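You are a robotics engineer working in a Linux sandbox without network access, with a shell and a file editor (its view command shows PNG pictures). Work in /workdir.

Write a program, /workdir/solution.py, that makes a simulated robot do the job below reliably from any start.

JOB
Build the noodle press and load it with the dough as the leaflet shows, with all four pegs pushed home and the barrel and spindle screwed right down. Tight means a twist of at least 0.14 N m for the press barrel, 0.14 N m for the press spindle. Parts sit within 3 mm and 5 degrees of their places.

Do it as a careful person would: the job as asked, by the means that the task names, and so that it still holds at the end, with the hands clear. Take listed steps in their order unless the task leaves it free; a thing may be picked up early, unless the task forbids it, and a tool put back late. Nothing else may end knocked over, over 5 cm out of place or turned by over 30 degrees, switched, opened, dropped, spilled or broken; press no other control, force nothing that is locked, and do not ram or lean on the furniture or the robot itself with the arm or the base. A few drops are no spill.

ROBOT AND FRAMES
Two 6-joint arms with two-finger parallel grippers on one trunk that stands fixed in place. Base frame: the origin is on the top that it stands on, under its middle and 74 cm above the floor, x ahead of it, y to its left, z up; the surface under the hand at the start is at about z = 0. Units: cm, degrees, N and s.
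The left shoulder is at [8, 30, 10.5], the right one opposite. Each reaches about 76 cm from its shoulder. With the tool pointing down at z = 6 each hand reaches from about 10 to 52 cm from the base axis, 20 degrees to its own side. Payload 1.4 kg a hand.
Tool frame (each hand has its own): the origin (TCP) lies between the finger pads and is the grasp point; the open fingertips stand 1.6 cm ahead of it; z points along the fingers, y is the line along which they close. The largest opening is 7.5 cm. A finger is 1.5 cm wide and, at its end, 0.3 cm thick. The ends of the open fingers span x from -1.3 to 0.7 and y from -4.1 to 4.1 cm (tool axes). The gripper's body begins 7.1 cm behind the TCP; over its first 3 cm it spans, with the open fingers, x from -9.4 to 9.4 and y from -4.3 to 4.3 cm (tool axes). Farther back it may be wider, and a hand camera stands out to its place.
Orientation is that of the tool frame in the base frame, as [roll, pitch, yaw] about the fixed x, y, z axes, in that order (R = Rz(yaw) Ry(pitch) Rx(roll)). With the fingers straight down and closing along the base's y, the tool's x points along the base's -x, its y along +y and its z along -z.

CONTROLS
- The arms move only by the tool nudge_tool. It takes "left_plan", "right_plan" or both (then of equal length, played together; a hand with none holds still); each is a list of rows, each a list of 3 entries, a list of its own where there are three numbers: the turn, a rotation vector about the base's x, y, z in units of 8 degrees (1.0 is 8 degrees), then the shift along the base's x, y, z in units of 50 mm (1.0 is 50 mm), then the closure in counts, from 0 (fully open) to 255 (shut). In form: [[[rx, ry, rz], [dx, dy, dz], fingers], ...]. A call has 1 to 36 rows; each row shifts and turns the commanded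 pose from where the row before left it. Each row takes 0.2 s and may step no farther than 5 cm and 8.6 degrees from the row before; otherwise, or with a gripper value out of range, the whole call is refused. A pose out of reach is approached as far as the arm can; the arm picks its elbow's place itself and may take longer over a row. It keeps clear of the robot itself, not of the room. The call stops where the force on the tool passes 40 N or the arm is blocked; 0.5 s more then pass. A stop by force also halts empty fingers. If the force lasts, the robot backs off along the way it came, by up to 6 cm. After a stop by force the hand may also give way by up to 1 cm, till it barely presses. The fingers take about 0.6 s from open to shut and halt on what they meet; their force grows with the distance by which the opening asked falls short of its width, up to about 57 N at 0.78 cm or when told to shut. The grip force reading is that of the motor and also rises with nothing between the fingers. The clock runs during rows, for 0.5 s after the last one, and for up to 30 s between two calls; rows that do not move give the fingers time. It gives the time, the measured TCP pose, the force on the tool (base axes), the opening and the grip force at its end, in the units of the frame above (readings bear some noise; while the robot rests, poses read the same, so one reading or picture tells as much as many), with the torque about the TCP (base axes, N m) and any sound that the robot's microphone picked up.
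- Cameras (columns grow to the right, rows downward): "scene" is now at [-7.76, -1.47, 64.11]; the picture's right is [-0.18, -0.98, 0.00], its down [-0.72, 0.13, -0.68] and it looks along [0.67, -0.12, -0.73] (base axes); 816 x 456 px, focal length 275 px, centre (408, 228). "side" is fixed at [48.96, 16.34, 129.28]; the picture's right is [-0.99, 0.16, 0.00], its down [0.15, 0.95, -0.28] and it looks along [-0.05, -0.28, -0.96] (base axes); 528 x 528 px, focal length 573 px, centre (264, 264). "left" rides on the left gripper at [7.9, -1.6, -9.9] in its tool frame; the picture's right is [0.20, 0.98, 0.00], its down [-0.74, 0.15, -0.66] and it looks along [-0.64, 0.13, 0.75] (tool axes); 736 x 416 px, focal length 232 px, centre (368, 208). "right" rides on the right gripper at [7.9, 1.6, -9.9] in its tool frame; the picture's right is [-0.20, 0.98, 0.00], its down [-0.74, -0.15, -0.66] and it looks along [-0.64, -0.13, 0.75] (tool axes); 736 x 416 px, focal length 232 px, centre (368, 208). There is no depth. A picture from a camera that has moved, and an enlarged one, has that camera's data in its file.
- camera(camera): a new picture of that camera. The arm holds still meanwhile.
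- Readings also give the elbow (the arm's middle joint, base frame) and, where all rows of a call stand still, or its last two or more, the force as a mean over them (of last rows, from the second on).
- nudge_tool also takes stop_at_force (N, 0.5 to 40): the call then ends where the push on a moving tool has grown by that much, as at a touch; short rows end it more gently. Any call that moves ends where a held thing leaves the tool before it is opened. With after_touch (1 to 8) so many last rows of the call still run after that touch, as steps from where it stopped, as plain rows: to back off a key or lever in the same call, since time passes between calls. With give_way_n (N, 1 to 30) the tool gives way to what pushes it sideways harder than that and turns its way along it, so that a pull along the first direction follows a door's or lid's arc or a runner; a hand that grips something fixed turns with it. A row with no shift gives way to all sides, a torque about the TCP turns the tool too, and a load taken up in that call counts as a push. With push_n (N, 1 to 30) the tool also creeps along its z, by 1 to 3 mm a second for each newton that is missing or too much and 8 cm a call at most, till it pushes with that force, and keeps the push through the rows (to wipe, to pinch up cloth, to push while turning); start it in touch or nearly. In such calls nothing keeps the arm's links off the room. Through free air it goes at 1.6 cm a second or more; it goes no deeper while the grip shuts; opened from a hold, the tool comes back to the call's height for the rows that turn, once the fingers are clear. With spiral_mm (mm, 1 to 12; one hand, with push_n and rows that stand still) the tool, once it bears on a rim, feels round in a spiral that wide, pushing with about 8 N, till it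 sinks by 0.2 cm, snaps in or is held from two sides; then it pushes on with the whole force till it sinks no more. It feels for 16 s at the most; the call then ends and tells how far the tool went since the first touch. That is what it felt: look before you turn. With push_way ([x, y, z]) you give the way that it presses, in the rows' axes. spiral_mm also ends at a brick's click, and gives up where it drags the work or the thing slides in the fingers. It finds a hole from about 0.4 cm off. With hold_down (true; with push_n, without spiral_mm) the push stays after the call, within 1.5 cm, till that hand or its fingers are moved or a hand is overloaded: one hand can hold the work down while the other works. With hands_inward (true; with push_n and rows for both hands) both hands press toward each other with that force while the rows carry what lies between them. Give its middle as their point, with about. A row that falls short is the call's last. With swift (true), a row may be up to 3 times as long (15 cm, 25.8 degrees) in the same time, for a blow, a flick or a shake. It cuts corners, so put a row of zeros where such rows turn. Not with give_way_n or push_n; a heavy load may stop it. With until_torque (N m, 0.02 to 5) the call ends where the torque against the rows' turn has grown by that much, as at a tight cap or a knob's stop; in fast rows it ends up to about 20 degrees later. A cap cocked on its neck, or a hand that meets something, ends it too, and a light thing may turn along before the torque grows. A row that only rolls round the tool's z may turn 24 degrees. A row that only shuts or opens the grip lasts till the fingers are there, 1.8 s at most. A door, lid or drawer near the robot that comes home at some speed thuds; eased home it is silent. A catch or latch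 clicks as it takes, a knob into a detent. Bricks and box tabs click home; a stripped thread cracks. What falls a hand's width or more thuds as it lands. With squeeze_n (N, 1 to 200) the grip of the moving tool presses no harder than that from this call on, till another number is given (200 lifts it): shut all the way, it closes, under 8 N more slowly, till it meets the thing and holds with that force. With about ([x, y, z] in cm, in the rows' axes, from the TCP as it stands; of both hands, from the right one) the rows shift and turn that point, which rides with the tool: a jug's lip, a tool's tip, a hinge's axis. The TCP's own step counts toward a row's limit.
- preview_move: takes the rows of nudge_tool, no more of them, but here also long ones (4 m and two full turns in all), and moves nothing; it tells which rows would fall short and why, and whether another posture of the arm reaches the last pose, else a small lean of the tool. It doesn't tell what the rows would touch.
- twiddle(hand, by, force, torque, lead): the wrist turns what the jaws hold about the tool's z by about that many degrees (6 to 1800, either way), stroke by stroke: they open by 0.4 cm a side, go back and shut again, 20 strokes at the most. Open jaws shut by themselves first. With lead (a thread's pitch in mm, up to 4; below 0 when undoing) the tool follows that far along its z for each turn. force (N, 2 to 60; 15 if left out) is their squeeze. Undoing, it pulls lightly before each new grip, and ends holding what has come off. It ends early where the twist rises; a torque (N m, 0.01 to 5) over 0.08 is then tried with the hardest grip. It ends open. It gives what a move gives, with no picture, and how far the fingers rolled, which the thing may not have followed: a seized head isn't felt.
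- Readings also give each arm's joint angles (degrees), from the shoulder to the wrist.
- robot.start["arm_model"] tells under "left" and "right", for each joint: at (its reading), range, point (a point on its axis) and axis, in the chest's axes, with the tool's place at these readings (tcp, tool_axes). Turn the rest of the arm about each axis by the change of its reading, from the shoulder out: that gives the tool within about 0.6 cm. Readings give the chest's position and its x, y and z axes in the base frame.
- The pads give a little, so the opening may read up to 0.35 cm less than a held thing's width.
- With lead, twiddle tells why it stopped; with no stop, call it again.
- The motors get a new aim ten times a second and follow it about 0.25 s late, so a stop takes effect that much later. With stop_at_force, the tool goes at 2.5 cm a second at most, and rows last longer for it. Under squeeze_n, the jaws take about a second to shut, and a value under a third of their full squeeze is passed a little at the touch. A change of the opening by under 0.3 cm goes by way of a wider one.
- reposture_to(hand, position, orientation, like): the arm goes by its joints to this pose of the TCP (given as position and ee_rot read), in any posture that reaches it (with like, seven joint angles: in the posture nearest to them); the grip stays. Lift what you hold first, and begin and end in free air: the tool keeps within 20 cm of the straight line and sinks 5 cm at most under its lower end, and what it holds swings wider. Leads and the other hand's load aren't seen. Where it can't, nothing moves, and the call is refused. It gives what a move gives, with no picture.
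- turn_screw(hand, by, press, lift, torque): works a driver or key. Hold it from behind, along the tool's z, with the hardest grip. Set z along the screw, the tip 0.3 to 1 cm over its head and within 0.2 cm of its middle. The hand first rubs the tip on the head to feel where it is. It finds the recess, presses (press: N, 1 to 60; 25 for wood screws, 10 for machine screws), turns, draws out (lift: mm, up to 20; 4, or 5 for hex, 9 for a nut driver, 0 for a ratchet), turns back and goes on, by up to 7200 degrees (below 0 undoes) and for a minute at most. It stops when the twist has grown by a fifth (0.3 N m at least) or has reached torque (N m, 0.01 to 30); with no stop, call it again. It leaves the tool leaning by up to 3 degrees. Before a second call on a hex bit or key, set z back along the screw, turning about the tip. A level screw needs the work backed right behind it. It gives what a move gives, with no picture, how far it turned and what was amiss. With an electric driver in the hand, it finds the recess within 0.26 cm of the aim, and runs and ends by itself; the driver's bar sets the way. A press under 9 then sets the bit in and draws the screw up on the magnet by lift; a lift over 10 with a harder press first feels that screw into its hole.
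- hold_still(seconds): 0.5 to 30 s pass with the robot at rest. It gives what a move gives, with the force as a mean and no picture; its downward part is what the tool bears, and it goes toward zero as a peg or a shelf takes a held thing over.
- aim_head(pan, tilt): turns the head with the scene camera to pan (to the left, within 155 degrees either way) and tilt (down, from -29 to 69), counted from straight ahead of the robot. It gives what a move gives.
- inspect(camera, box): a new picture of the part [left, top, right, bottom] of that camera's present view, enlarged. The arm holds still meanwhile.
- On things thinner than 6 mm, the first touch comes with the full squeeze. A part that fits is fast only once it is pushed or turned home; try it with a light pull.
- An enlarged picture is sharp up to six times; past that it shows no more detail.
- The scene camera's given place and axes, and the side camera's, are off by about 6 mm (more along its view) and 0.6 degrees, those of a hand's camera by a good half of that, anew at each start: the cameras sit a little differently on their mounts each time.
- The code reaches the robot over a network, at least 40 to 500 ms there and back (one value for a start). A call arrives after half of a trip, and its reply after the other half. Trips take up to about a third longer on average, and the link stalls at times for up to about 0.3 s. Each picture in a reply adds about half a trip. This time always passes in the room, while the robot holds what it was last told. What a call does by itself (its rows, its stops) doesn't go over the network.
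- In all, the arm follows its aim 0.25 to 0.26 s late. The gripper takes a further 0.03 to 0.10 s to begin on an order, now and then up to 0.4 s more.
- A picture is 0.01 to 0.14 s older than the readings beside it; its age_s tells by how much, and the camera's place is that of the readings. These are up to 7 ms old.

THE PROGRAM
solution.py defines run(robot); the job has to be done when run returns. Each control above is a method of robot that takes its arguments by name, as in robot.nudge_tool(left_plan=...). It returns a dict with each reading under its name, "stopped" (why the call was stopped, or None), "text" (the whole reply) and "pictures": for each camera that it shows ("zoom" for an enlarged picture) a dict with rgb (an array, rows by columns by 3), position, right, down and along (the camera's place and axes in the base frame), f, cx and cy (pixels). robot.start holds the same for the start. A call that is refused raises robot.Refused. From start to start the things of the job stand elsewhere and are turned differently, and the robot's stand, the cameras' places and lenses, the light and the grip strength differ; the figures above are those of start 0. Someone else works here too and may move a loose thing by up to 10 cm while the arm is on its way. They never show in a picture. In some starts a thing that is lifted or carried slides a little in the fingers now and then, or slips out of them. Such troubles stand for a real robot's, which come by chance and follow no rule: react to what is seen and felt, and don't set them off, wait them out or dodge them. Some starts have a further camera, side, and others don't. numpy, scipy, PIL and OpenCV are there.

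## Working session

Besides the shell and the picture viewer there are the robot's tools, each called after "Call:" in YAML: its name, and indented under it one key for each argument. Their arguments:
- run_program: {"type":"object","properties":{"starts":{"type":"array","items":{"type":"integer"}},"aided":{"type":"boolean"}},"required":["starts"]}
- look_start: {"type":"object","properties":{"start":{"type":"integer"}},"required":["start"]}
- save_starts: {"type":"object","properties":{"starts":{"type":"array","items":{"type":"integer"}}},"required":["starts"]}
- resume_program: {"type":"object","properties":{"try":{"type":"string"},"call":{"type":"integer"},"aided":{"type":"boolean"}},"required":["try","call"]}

Start 0 reads:
time: 0.0
left_position: [30.47, 29.68, 13.0]
left_ee_rot: [-179.8, -0.6, 180.0]
left_wrist_force: [-0.6, 0.2, -0.3]
left_wrist_torque: [0.0, -0.01, 0.04]
left_opening: 7.5
left_finger_force: 0.0
left_joint angles: [0.5, 4.1, 0.0, 99.4, 77.1, 89.8, 0.5]
left_elbow: [9.87, 29.99, 36.8]
right_position: [18.94, -62.76, 12.18]
right_ee_rot: [-179.1, 0.1, 179.9]
right_wrist_force: [0.6, 0.0, -0.3]
right_wrist_torque: [0.0, 0.0, -0.04]
right_opening: 7.5
right_finger_force: 0.1
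right_joint angles: [-62.0, 21.2, 0.0, 80.1, 77.9, 90.4, -61.9]
right_elbow: [11.39, -40.2, 35.1]
chest position: [-0.0, 0.01, 10.5]
chest axes: [[1.0, 0.0, 0.0], [0.0, 1.0, 0.0], [0.0, 0.0, 1.0]]
head pan, tilt: [-10.1, 46.9]
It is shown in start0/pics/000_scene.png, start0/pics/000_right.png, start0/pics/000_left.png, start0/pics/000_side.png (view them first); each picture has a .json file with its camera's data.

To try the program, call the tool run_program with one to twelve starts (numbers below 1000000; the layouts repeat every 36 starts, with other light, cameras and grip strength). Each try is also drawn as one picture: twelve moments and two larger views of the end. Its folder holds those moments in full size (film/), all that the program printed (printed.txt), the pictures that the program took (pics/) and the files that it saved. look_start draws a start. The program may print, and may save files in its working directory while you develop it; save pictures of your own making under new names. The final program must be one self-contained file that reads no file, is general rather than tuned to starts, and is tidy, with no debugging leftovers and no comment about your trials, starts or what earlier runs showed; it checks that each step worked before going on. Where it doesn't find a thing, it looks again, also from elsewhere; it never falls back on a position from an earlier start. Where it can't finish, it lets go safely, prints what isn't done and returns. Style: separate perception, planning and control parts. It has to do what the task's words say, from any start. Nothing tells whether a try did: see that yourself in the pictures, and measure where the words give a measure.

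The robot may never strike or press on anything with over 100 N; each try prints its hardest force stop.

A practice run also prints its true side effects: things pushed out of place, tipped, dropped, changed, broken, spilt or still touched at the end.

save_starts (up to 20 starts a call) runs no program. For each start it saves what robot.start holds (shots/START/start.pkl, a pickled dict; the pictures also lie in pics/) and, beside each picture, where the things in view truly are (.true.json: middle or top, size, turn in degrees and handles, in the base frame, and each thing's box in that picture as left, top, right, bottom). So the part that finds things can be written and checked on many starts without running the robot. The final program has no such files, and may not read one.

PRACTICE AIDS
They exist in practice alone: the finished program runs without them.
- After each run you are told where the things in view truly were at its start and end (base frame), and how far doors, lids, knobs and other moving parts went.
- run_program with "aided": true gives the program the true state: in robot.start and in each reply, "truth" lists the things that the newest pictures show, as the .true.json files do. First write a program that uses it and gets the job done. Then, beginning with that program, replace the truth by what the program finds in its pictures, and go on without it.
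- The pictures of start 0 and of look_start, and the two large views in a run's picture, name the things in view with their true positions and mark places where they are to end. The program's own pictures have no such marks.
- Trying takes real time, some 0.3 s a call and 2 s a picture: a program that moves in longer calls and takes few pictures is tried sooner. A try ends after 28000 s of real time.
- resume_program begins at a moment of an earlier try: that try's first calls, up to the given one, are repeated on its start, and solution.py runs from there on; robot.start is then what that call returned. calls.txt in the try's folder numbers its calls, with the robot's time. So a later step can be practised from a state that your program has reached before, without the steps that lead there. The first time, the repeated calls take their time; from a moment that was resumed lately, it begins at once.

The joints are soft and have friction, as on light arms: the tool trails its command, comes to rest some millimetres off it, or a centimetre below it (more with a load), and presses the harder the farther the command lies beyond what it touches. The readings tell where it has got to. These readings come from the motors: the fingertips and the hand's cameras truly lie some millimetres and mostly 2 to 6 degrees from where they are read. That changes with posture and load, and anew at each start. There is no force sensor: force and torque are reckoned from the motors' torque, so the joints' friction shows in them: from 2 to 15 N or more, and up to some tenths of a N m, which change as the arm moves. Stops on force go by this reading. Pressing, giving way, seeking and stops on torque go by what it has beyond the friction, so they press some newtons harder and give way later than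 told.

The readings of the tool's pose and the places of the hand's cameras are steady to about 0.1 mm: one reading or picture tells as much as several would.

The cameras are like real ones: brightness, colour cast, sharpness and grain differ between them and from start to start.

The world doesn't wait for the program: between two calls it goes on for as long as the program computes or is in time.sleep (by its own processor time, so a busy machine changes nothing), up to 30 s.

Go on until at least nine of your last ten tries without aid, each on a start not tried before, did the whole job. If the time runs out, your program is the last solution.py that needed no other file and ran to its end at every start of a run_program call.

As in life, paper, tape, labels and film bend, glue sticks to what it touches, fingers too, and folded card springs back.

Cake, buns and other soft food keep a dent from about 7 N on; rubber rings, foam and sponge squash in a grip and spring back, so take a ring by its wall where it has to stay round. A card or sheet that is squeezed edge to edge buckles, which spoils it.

```bash
cd /workdir; ls -laR . | head -50; cat start0/pics/*.json; nproc; free -g; python3 -V; pip list 2>/dev/null
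```

```text
.:
total 16
drwxr-xr-x  4 agent agent 4096 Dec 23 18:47 .
drwxr-xr-x 22 root  root  4096 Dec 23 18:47 ..
drwxr-xr-x  2 agent agent 4096 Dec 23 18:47 pics
drwxr-xr-x  3 agent agent 4096 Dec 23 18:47 start0

./pics:
total 8
drwxr-xr-x 2 agent agent 4096 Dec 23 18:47 .
drwxr-xr-x 4 agent agent 4096 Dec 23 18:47 ..

./start0:
total 12
drwxr-xr-x 3 agent agent 4096 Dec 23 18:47 .
drwxr-xr-x 4 agent agent 4096 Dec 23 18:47 ..
drwxr-xr-x 2 agent agent 4096 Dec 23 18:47 pics

./start0/pics:
total 1812
drwxr-xr-x 2 agent agent   4096 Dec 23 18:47 .
drwxr-xr-x 3 agent agent   4096 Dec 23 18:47 ..
-rw-r--r-- 1 agent agent    196 Jan  1  1970 000_left.json
-rw-r--r-- 1 agent agent 349787 Jan  1  1970 000_left.png
-rw-r--r-- 1 agent agent    198 Jan  1  1970 000_right.json
-rw-r--r-- 1 agent agent 466097 Jan  1  1970 000_right.png
-rw-r--r-- 1 agent agent    196 Jan  1  1970 000_scene.json
-rw-r--r-- 1 agent agent 574733 Jan  1  1970 000_scene.png
-rw-r--r-- 1 agent agent    195 Jan  1  1970 000_side.json
-rw-r--r-- 1 agent agent 433093 Jan  1  1970 000_side.png
{"position": [22.69, 28.13, 22.93], "right": [-0.2029, 0.9792, -0.0017], "down": [0.7445, 0.1554, 0.6493], "along": [0.6361, 0.1304, -0.7606], "f": 232.3, "cx": 368.0, "cy": 208.0, "age_s": 0.044}{"position": [10.98, -61.02, 22.16], "right": [0.2043, 0.9788, -0.0147], "down": [0.7371, -0.1439, 0.6604], "along": [0.6442, -0.1457, -0.7508], "f": 232.3, "cx": 368.0, "cy": 208.0, "age_s": 0.022}{"position": [-7.76, -1.47, 64.11], "right": [-0.1754, -0.9845, 0.0], "down": [-0.7189, 0.1281, -0.6832], "along": [0.6726, -0.1198, -0.7302], "f": 274.6, "cx": 408.0, "cy": 228.0, "age_s": 0.025}{"position": [48.96, 16.34, 129.28], "right": [-0.9874, 0.1584, 0.0], "down": [0.1519, 0.9465, -0.2846], "along": [-0.0451, -0.281,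 -0.9586], "f": 572.7, "cx": 264.0, "cy": 264.0, "age_s": 0.093}2
               total        used        free      shared  buff/cache   available
Mem:               3           0           3           0           0           3
Swap:              0           0           0
Python 3.13.15
```

View /workdir/start0/pics/000_scene.png

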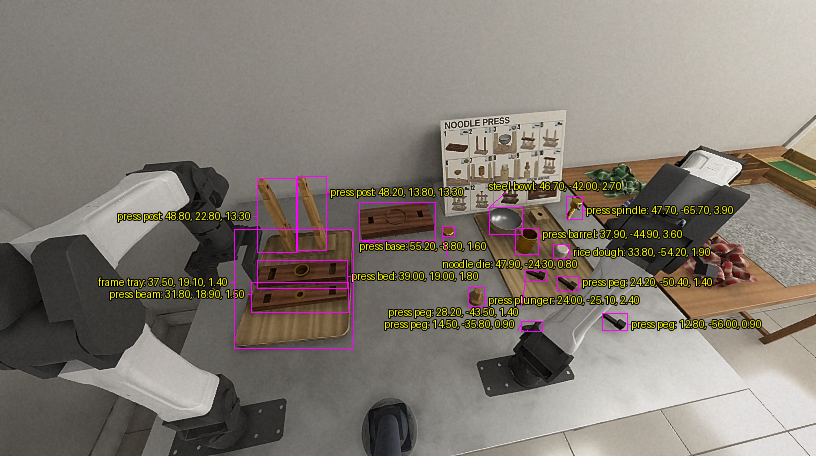

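View /workdir/start0/pics/000_right.png

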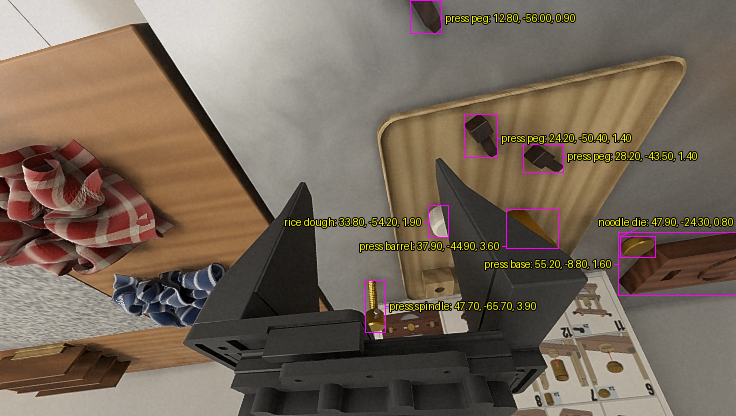

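View /workdir/start0/pics/000_left.png

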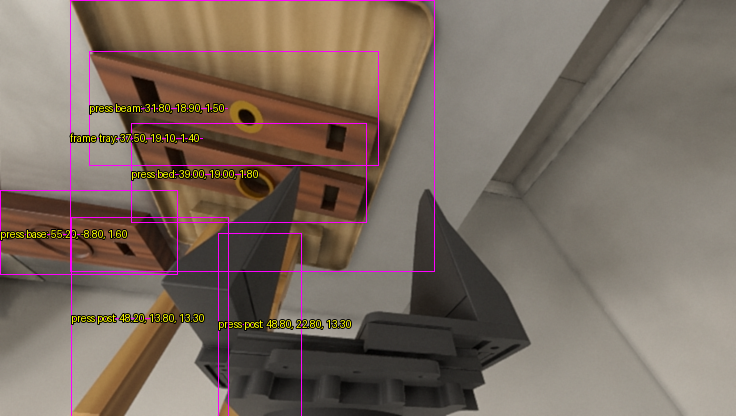

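View /workdir/start0/pics/000_side.png

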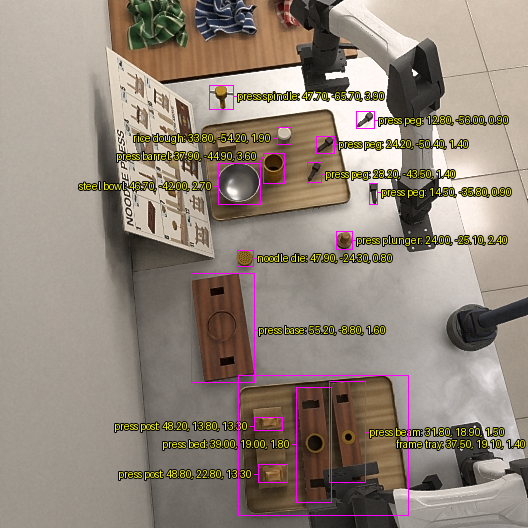

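```bash
cd /workdir; cat > solution.py <<'E'
import numpy as np
from PIL import Image
def run(robot):
    s=robot.start
    for k,v in s.items():
        if k!='pictures': print(k, ':', v)
    r=robot.inspect(camera='scene', box=[430,100,580,225])
    print(r['text'])
    Image.fromarray(r['pictures']['zoom']['rgb']).save('leaf_a.png')
    for i,b in enumerate([[440,120,510,160],[500,115,570,160],[440,150,510,190],[500,148,570,188],[440,178,510,218],[500,175,570,215]]):
        r=robot.inspect(camera='scene', box=b)
        Image.fromarray(r['pictures']['zoom']['rgb']).save('leaf_%d.png'%i)
E
```

```text
(no output)
```

Call:
run_program:
  starts: [0]
  aided: true

```text
start 0: the program ran to its end; ended at 3 s after 7 calls; force stops 0; side effects: none; picture: runs/001_start0/film.png
truly, at the start (base frame, cm): press base middle [55.2, -8.8, 1.6], turned 91.0 degrees; press post middle [48.8, 22.8, 13.3], turned -94.0 degrees; press post middle [48.2, 13.8, 13.3], turned -94.0 degrees; steel bowl middle [46.7, -42.0, 2.7], turned -90.0 degrees; press bed middle [39.0, 19.0, 1.8], turned -94.0 degrees; noodle die middle [47.9, -24.3, 0.8], turned 87.0 degrees; rice dough middle [33.8, -54.2, 1.9], turned 6.0 degrees; press plunger middle [24.0, -25.1, 2.4], turned -163.0 degrees; press beam middle [31.8, 18.9, 1.5], turned -92.0 degrees; press peg middle [28.2, -43.5, 1.4], turned 52.0 degrees; press peg middle [24.2, -50.4, 1.4], turned 31.0 degrees; press peg middle [14.5, -35.8, 0.9], turned 85.0 degrees; press peg middle [12.8, -56.0, 0.9], turned 31.0 degrees; press barrel middle [37.9, -44.9, 3.6], turned -89.0 degrees; press spindle middle [47.7, -65.7, 3.9], turned -16.0 degrees; frame tray middle [37.5, 19.1, 1.4], turned -94.0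 degrees
truly, at the end (base frame, cm): press base middle [55.2, -8.8, 1.6], turned 91.0 degrees; press post middle [48.8, 22.8, 13.3], turned -94.0 degrees; press post middle [48.2, 13.8, 13.3], turned -94.0 degrees; steel bowl middle [46.7, -42.0, 2.7], turned -90.0 degrees; press bed middle [39.0, 19.0, 1.8], turned -94.0 degrees; noodle die middle [47.9, -24.3, 0.8], turned 87.0 degrees; rice dough middle [33.8, -54.2, 1.9], turned 6.0 degrees; press plunger middle [24.0, -25.1, 2.4], turned -163.0 degrees; press beam middle [31.8, 18.9, 1.5], turned -92.0 degrees; press peg middle [28.2, -43.5, 1.4], turned 52.0 degrees; press peg middle [24.2, -50.4, 1.4], turned 31.0 degrees; press peg middle [14.5, -35.8, 0.9], turned 85.0 degrees; press peg middle [12.8, -56.0, 0.9], turned 31.0 degrees; press barrel middle [37.9, -44.9, 3.6], turned -89.0 degrees; press spindle middle [47.7, -65.7, 3.9], turned -16.0 degrees; frame tray middle [37.5, 19.1, 1.4], turned -94.0 degrees
p_z': [0.0, 4.8]}, {'name': 'press beam', 'centre': [31.8, 18.9, 1.5], 'size': [23.0, 4.2, 2.0], 'yaw': -92.0, 'tilt': 0, 'foot_top_z': [0.5, 2.5]}, {'name': 'press peg', 'centre': [28.2, -43.5, 1.4], 'size': [4.8, 1.6, 1.8], 'yaw': 52.0, 'tilt': 0, 'foot_top_z': [0.5, 2.3]}, {'name': 'press peg', 'centre': [24.2, -50.4, 1.4], 'size': [4.8, 1.6, 1.8], 'yaw': 31.0, 'tilt': 0, 'foot_top_z': [0.5, 2.3]}, {'name': 'press peg', 'centre': [14.5, -35.8, 0.9], 'size': [4.8, 1.6, 1.8], 'yaw': 85.0, 'tilt': 0, 'foot_top_z': [0.0, 1.8]}, {'name': 'press peg', 'centre': [12.8, -56.0, 0.9], 'size': [4.8, 1.6, 1.8], 'yaw': 31.0, 'tilt': 0, 'foot_top_z': [0.0, 1.8]}, {'name': 'press barrel', 'centre': [37.9, -44.9, 3.6], 'size': [4.8, 4.8, 6.2], 'yaw': -89.0, 'tilt': 0, 'foot_top_z': [0.5, 6.7]}, {'name': 'press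 spindle', 'centre': [47.7, -65.7, 3.9], 'size': [6.0, 3.0, 7.7], 'yaw': -16.0, 'tilt': 0, 'foot_top_z': [0.0, 7.7]}, {'name': 'frame tray', 'centre': [37.5, 19.1, 1.4], 'size': [26.0, 34.0, 2.7], 'yaw': -94.0, 'tilt': 0, 'foot_top_z': [0.0, 2.7]}]
arm_model : {'left': {'at': [0.5, 4.07, 0.0, 99.39, 77.12, 89.78, 0.46], 'range': [[-148.0, 173.0], [-88.0, 118.0], [0.0, 0.0], [2.0, 175.0], [-88.0, 88.0], [2.0, 178.0], [-118.0, 118.0]], 'point': [[6.0, 30.0, -4.09], [8.0, 29.98, 0.0], [8.0, 29.98, 0.0], [9.87, 29.96, 26.34], [35.09, 29.74, 26.47], [38.97, 29.71, 19.03], [34.98, 29.73, 15.54]], 'axis': [[0.0, 0.0, -1.0], [0.0087, 1.0, 0.0], [0.0, 0.0, 0.0], [0.0087, 1.0, 0.0], [0.0087, 1.0, 0.0], [0.9999, -0.0087, -0.0101], [0.0102, 0.0037, 0.9999]], 'slides': [False, False, False, False, False, False, False], 'tcp': [30.45, 29.69, 2.49], 'tool_axes': [[-1.0, 0.0007, 0.0102], [0.0007, 1.0, -0.0038], [-0.0102, -0.0037, -0.9999]]}, 'right': {'at': [-61.96, 21.17, 0.0, 80.13, 77.91, 90.35, -61.85], 'range': [[-148.0, 173.0], [-88.0, 118.0], [0.0, 0.0], [2.0, 175.0], [-88.0, 88.0], [2.0, 178.0], [-118.0, 118.0]], 'point': [[6.0, -30.0, -4.09], [6.94, -31.76, 0.0], [6.94, -31.76, 0.0], [11.42, -40.18, 24.62], [23.27, -62.42, 25.71], [25.18, -66.0, 18.36], [23.32, -62.56, 14.78]], 'axis': [[0.0, 0.0, 1.0], [0.8826, 0.4702, 0.0], [0.0, 0.0, 0.0], [0.8826, 0.4702, 0.0], [0.8826, 0.4702, 0.0], [-0.4701, 0.8825, -0.0138], [0.001, -0.0151, -0.9999]], 'slides': [False, False, False, False, False, False, False], 'tcp': [18.94, -62.75, 1.68], 'tool_axes': [[-1.0, 0.0018, -0.0011], [0.0018, 0.9999, -0.0151], [0.001, -0.0151, -0.9999]]}}
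3.65 times; it has an f, cx and cy of its own
```

Call:
save_starts:
  starts: [0,1,2,3,4,5,6,7,8,9,10,11,12,13,14,15,16,17,18,19]

```text
shots/0: start.pkl, pics/000_scene.true.json, pics/000_right.true.json, pics/000_left.true.json, pics/000_side.true.json
shots/1: start.pkl, pics/000_scene.true.json, pics/000_right.true.json, pics/000_left.true.json, pics/000_side.true.json
shots/2: start.pkl, pics/000_scene.true.json, pics/000_right.true.json, pics/000_left.true.json, pics/000_side.true.json
shots/3: start.pkl, pics/000_scene.true.json, pics/000_right.true.json, pics/000_left.true.json, pics/000_side.true.json
shots/4: start.pkl, pics/000_scene.true.json, pics/000_right.true.json, pics/000_left.true.json, pics/000_side.true.json
shots/5: start.pkl, pics/000_scene.true.json, pics/000_right.true.json, pics/000_left.true.json, pics/000_side.true.json
shots/6: start.pkl, pics/000_scene.true.json, pics/000_right.true.json, pics/000_left.true.json, pics/000_side.true.json
shots/7: start.pkl, pics/000_scene.true.json, pics/000_right.true.json, pics/000_left.true.json, pics/000_side.true.json
shots/8: start.pkl, pics/000_scene.true.json, pics/000_right.true.json, pics/000_left.true.json, pics/000_side.true.json
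shots/9: start.pkl, pics/000_scene.true.json, pics/000_right.true.json, pics/000_left.true.json, pics/000_side.true.json
shots/10: start.pkl, pics/000_scene.true.json, pics/000_right.true.json, pics/000_left.true.json, pics/000_side.true.json
shots/11: start.pkl, pics/000_scene.true.json, pics/000_right.true.json, pics/000_left.true.json, pics/000_side.true.json
shots/12: start.pkl, pics/000_scene.true.json, pics/000_right.true.json, pics/000_left.true.json, pics/000_side.true.json
shots/13: start.pkl, pics/000_scene.true.json, pics/000_right.true.json, pics/000_left.true.json, pics/000_side.true.json
shots/14: start.pkl, pics/000_scene.true.json, pics/000_right.true.json, pics/000_left.true.json, pics/000_side.true.json
shots/15: start.pkl, pics/000_scene.true.json, pics/000_right.true.json, pics/000_left.true.json, pics/000_side.true.json
shots/16: start.pkl, pics/000_scene.true.json, pics/000_right.true.json, pics/000_left.true.json, pics/000_side.true.json
shots/17: start.pkl, pics/000_scene.true.json, pics/000_right.true.json, pics/000_left.true.json, pics/000_side.true.json
shots/18: start.pkl, pics/000_scene.true.json, pics/000_right.true.json, pics/000_left.true.json, pics/000_side.true.json
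shots/19: start.pkl, pics/000_scene.true.json, pics/000_right.true.json, pics/000_left.true.json, pics/000_side.true.json
```

```bash
cd /workdir; ls -R runs/001_start0; cat runs/001_start0/printed.txt | cut -c1-3500; cat runs/001_start0/calls.txt; cat shots/0/pics/000_scene.true.json
```

```text
runs/001_start0:
calls.txt
film
film.png
leaf_0.png
leaf_1.png
leaf_2.png
leaf_3.png
leaf_4.png
leaf_5.png
leaf_a.png
pics
printed.txt
solution.py

runs/001_start0/film:
00_0s.png
01_0s.png
02_0s.png
03_0s.png
04_0s.png
05_0s.png
06_3s.png
07_3s.png
08_3s.png
09_3s.png
10_3s.png
11_3s.png

runs/001_start0/pics:
000_left.json
000_left.png
000_right.json
000_right.png
000_scene.json
000_scene.png
000_side.json
000_side.png
001_zoom.json
001_zoom.png
002_zoom.json
002_zoom.png
003_zoom.json
003_zoom.png
004_zoom.json
004_zoom.png
005_zoom.json
005_zoom.png
006_zoom.json
006_zoom.png
007_zoom.json
007_zoom.png
stopped : None
text : time: 0.0
left_position: [30.47, 29.68, 13.0]
left_ee_rot: [-179.8, -0.6, 180.0]
left_wrist_force: [-0.6, 0.2, -0.3]
left_wrist_torque: [0.0, -0.01, 0.04]
left_opening: 7.5
left_finger_force: 0.0
left_joint angles: [0.5, 4.1, 0.0, 99.4, 77.1, 89.8, 0.5]
left_elbow: [9.87, 29.99, 36.8]
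right_position: [18.94, -62.76, 12.18]
right_ee_rot: [-179.1, 0.1, 179.9]
right_wrist_force: [0.6, 0.0, -0.3]
right_wrist_torque: [0.0, 0.0, -0.04]
right_opening: 7.5
right_finger_force: 0.1
right_joint angles: [-62.0, 21.2, 0.0, 80.1, 77.9, 90.4, -61.9]
right_elbow: [11.39, -40.2, 35.1]
chest position: [-0.0, 0.01, 10.5]
chest axes: [[1.0, 0.0, 0.0], [0.0, 1.0, 0.0], [0.0, 0.0, 1.0]]
head pan, tilt: [-10.1, 46.9]
time : 0.0
left_position : [30.47, 29.68, 13.0]
left_ee_rot : [-179.8, -0.6, 180.0]
left_wrist_force : [-0.6, 0.2, -0.3]
left_wrist_torque : [0.0, -0.01, 0.04]
left_opening : 7.5
left_finger_force : 0.0
left_joint angles : [0.5, 4.1, 0.0, 99.4, 77.1, 89.8, 0.5]
left_elbow : [9.87, 29.99, 36.8]
right_position : [18.94, -62.76, 12.18]
right_ee_rot : [-179.1, 0.1, 179.9]
right_wrist_force : [0.6, 0.0, -0.3]
right_wrist_torque : [0.0, 0.0, -0.04]
right_opening : 7.5
right_finger_force : 0.1
right_joint angles : [-62.0, 21.2, 0.0, 80.1, 77.9, 90.4, -61.9]
right_elbow : [11.39, -40.2, 35.1]
chest position : [-0.0, 0.01, 10.5]
chest axes : [[1.0, 0.0, 0.0], [0.0, 1.0, 0.0], [0.0, 0.0, 1.0]]
head pan, tilt : [-10.1, 46.9]
truth : [{'name': 'press base', 'centre': [55.2, -8.8, 1.6], 'size': [23.0, 11.0, 3.2], 'yaw': 91.0, 'tilt': 0, 'foot_top_z': [0.0, 3.2]}, {'name': 'press post', 'centre': [48.8, 22.8, 13.3], 'size': [1.6, 5.6, 25.3], 'yaw': -94.0, 'tilt': 0, 'foot_top_z': [0.6, 25.9]}, {'name': 'press post', 'centre': [48.2, 13.8, 13.3], 'size': [1.6, 5.6, 25.3], 'yaw': -94.0, 'tilt': 0, 'foot_top_z': [0.6, 25.9]}, {'name': 'steel bowl', 'centre': [46.7, -42.0, 2.7], 'size': [10.0, 9.8, 4.4], 'yaw': -90.0, 'tilt': 0, 'foot_top_z': [0.5, 4.9]}, {'name': 'press bed', 'centre': [39.0, 19.0, 1.8], 'size': [23.0, 5.6, 2.6], 'yaw': -94.0, 'tilt': 0, 'foot_top_z': [0.5, 3.1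]}, {'name': 'noodle die', 'centre': [47.9, -24.3, 0.8], 'size': [3.9, 3.9, 1.5], 'yaw': 87.0, 'tilt': 0, 'foot_top_z': [0.0, 1.5]}, {'name': 'rice dough', 'centre': [33.8, -54.2, 1.9], 'size': [3.6, 3.6, 2.8], 'yaw': 6.0, 'tilt': 0, 'foot_top_z': [0.5, 3.3]}, {'name': 'press plunger', 'centre': [24.0, -25.1, 2.4], 'size': [3.8, 3.8, 4.8], 'yaw': -163.0, 'tilt': 0, 'foot_top_z': [0.0, 4.8]}, {'name': 'press beam', 'centre': [31.8, 18.9, 1.5], 'size': [23.0, 4.2, 2.0], 'yaw': -92.0, 'tilt': 0, 'foot_top_z': [0.5, 2.5]}, {'name': 'press peg', 'centre': [28.2, -43.5, 1.4], 'size': [4.8, 1.6, 1.8], 'yaw': 52.0, 'tilt': 0, 'foot_top_z': [0.5, 2.3]}, {'name': 'press peg', 'centre': [24.2, -50.4, 1.4], 'size': [4.8, 1.6, 1.8], 'yaw': 31.0, 'tilt': 0, 'foot_top_z': [0.5, 2.3]}, {'name': 'press peg', 'centre': [14.5, -35.8, 0.9], 'size': [4.8, 1.6, 1.8], 'yaw': 85.0, 'tilt': 0, 'foot_top_z': [0.0, 1.8]}, {'name': 'press peg', 'centre': [12.8, -56.0, 0.9], 'size': [4.8, 1.6, 1.8], 'yaw': 31.0, 'tilt': 0, 'foot_top_z': [0.0, 1.8]}, {'name': 'press barrel', 'centre': [37.9, -44.9, 3.6], 'size': [4.8, 4.8, 6.2], 'yaw': -89.0, 'tilt': 0, 'foot_top_z': [0.5, 6.7]}, {'name': 'press spindle', 'centre': [47.7, -65.7, 3.9], 'size': [6.0, 3.0, 7.7], 'yaw': -16.0, 'tilt': 0, 'foot_top_z': [0.0, 7.7]}, {'name': 'frame tray', 'centre': [37.5, 19.1, 1.4], 'size': [26.0, 34.0, 2.7], 'yaw': -94.0, 'tilt': 0, 'foot_top_z': [0.0, 2.7]}]
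arm_model : {'left': {'at': [0.5, 4.07, 0.0, 99.39, 77.12, 89.78, 0.46], 'range': [[-148.0, 173.0], [-88.0, 118.0], [0.0, 0.0], [2.0, 175.0], [-88.0, 88.0], [2.0, 178.0], [-118.0, 118.0]], 'point': [[6.0, 30.0, -4.09], [8.0, 29.98, 0.0], [8.0, 29.98, 0.0], [9.87, 29.96, 26.34], [35.09, 29.74, 26.47], [38.97, 29.71, 19.03], [34.98, 29.73, 15.54]], 'axis': [[0.0, 0.0, -1.0], [0.0087, 1.0, 0.0], [0.0, 0.0, 0.0], [0.0087, 1.0, 0.0], [0.0087, 1.0, 0.0], [0.9999, -0.0087, -0.0101], [0.0102, 0.0037, 0.9999]], 'slides': [False, False, False, False, False, False, False], 'tcp': [30.45, 29.69, 2.49], 'tool_axes': [[-1.0, 0.0007, 0.0102], [0.0007, 1.0, -0.0038], [-0.0102, -0.0037, -0.9999]]}, 'right': {'at': [-61.96, 21.17, 0.0, 80.13, 77.91, 90.35, -61.85], 'range': [[-148.0, 173.0], [-88.0, 118.0], [0.0, 0.0], [2.0, 175.0], [-88.0, 88.0], [2.0, 178.0], [-118.0, 118.0]], 'point': [[6.0, -30.0, -4.09], [6.94, -31.76, 0.0], [6.94, -31.76, 0.0], [11.42, -40.18, 24.62], [23.27, -62.42, 25.71], [25.18, -66.0, 18.36], [23.32, -62.56, 14.78]], 'axis': [[0.0, 0.0, 1.0], [0.8826, 0.4702, 0.0], [0.0, 0.0, 0.0], [0.8826, 0.4702, 0.0], [0.8826, 0.4702, 0.0], [-0.4701, 0.8825, -0.0138], [0.001, -0.0151, -0.9999]], 'slides': [False, False, False, False, False, False, False], 'tcp': [18.94, -62.75, 1.68], 'tool_axes': [[-1.0, 0.0018, -0.0011], [0.0018, 0.9999, -0.0151], [0.001, -0.0151, -0.9999]]}}
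3.65 times; it has an f, cx and cy of its own
1 0.1 s inspect
2 0.6 s inspect
3 1.0 s inspect
4 1.5 s inspect
5 1.9 s inspect
6 2.4 s inspect
7 2.9 s inspect
{"time_s": 0.0, "things": [{"name": "press base", "centre": [55.2, -8.8, 1.6], "size": [23.0, 11.0, 3.2], "yaw": 91.0, "tilt": 0, "foot_top_z": [0.0, 3.2], "box": [359, 202, 435, 240]}, {"name": "press post", "centre": [48.8, 22.8, 13.3], "size": [1.6, 5.6, 25.3], "yaw": -94.0, "tilt": 0, "foot_top_z": [0.6, 25.9], "box": [257, 178, 296, 252]}, {"name": "press post", "centre": [48.2, 13.8, 13.3], "size": [1.6, 5.6, 25.3], "yaw": -94.0, "tilt": 0, "foot_top_z": [0.6, 25.9], "box": [297, 176, 326, 250]}, {"name": "steel bowl", "centre": [46.7, -42.0, 2.7], "size": [10.0, 9.8, 4.4], "yaw": -90.0, "tilt": 0, "foot_top_z": [0.5, 4.9], "box": [489, 207, 522, 234]}, {"name": "press bed", "centre": [39.0, 19.0, 1.8], "size": [23.0, 5.6, 2.6], "yaw": -94.0, "tilt": 0, "foot_top_z": [0.5, 3.1], "box": [257, 260, 347, 288]}, {"name": "noodle die", "centre": [47.9, -24.3, 0.8], "size": [3.9, 3.9, 1.5], "yaw": 87.0, "tilt": 0, "foot_top_z": [0.0, 1.5], "box": [442, 226, 454, 236]}, {"name": "rice dough", "centre": [33.8, -54.2, 1.9], "size": [3.6, 3.6, 2.8], "yaw": 6.0, "tilt": 0, "foot_top_z": [0.5, 3.3], "box": [553, 244, 569, 258]}, {"name": "press plunger", "centre": [24.0, -25.1, 2.4], "size": [3.8, 3.8, 4.8], "yaw": -163.0, "tilt": 0, "foot_top_z": [0.0, 4.8], "box": [468, 287, 484, 306]}, {"name": "press beam", "centre": [31.8, 18.9, 1.5], "size": [23.0, 4.2, 2.0], "yaw": -92.0, "tilt": 0, "foot_top_z": [0.5, 2.5], "box": [251, 282, 348, 312]}, {"name": "press peg", "centre": [28.2, -43.5, 1.4], "size": [4.8, 1.6, 1.8], "yaw": 52.0, "tilt": 0, "foot_top_z": [0.5, 2.3], "box": [525, 270, 546, 281]}, {"name": "press peg", "centre":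 [24.2, -50.4, 1.4], "size": [4.8, 1.6, 1.8], "yaw": 31.0, "tilt": 0, "foot_top_z": [0.5, 2.3], "box": [557, 276, 578, 291]}, {"name": "press peg", "centre": [14.5, -35.8, 0.9], "size": [4.8, 1.6, 1.8], "yaw": 85.0, "tilt": 0, "foot_top_z": [0.0, 1.8], "box": [521, 321, 542, 331]}, {"name": "press peg", "centre": [12.8, -56.0, 0.9], "size": [4.8, 1.6, 1.8], "yaw": 31.0, "tilt": 0, "foot_top_z": [0.0, 1.8], "box": [602, 313, 627, 330]}, {"name": "press barrel", "centre": [37.9, -44.9, 3.6], "size": [4.8, 4.8, 6.2], "yaw": -89.0, "tilt": 0, "foot_top_z": [0.5, 6.7], "box": [515, 228, 538, 254]}, {"name": "press spindle", "centre": [47.7, -65.7, 3.9], "size": [6.0, 3.0, 7.7], "yaw": -16.0, "tilt": 0, "foot_top_z": [0.0, 7.7], "box": [566, 196, 582, 219]}, {"name": "frame tray", "centre": [37.5, 19.1, 1.4], "size": [26.0, 34.0, 2.7], "yaw": -94.0, "tilt": 0, "foot_top_z": [0.0, 2.7], "box": [234, 229, 353, 348]}]}
```

View /workdir/runs/001_start0/film.png

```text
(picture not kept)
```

View /workdir/runs/001_start0/leaf_a.png

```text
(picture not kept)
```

```bash
cd /workdir/runs/001_start0; python3 -c "
from PIL import Image
ims=[Image.open('leaf_%d.png'%i) for i in range(6)]
print([i.size for i in ims])
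w=max(i.size[0] for i in ims);h=max(i.size[1] for i in ims)
o=Image.new('RGB',(2*w,3*h))
for k,i in enumerate(ims): o.paste(i,((k%2)*w,(k//2)*h))
o.save('/workdir/pics/leaf.png')
"
```

```text
[(816, 456), (816, 456), (816, 456), (816, 456), (816, 456), (816, 456)]
```

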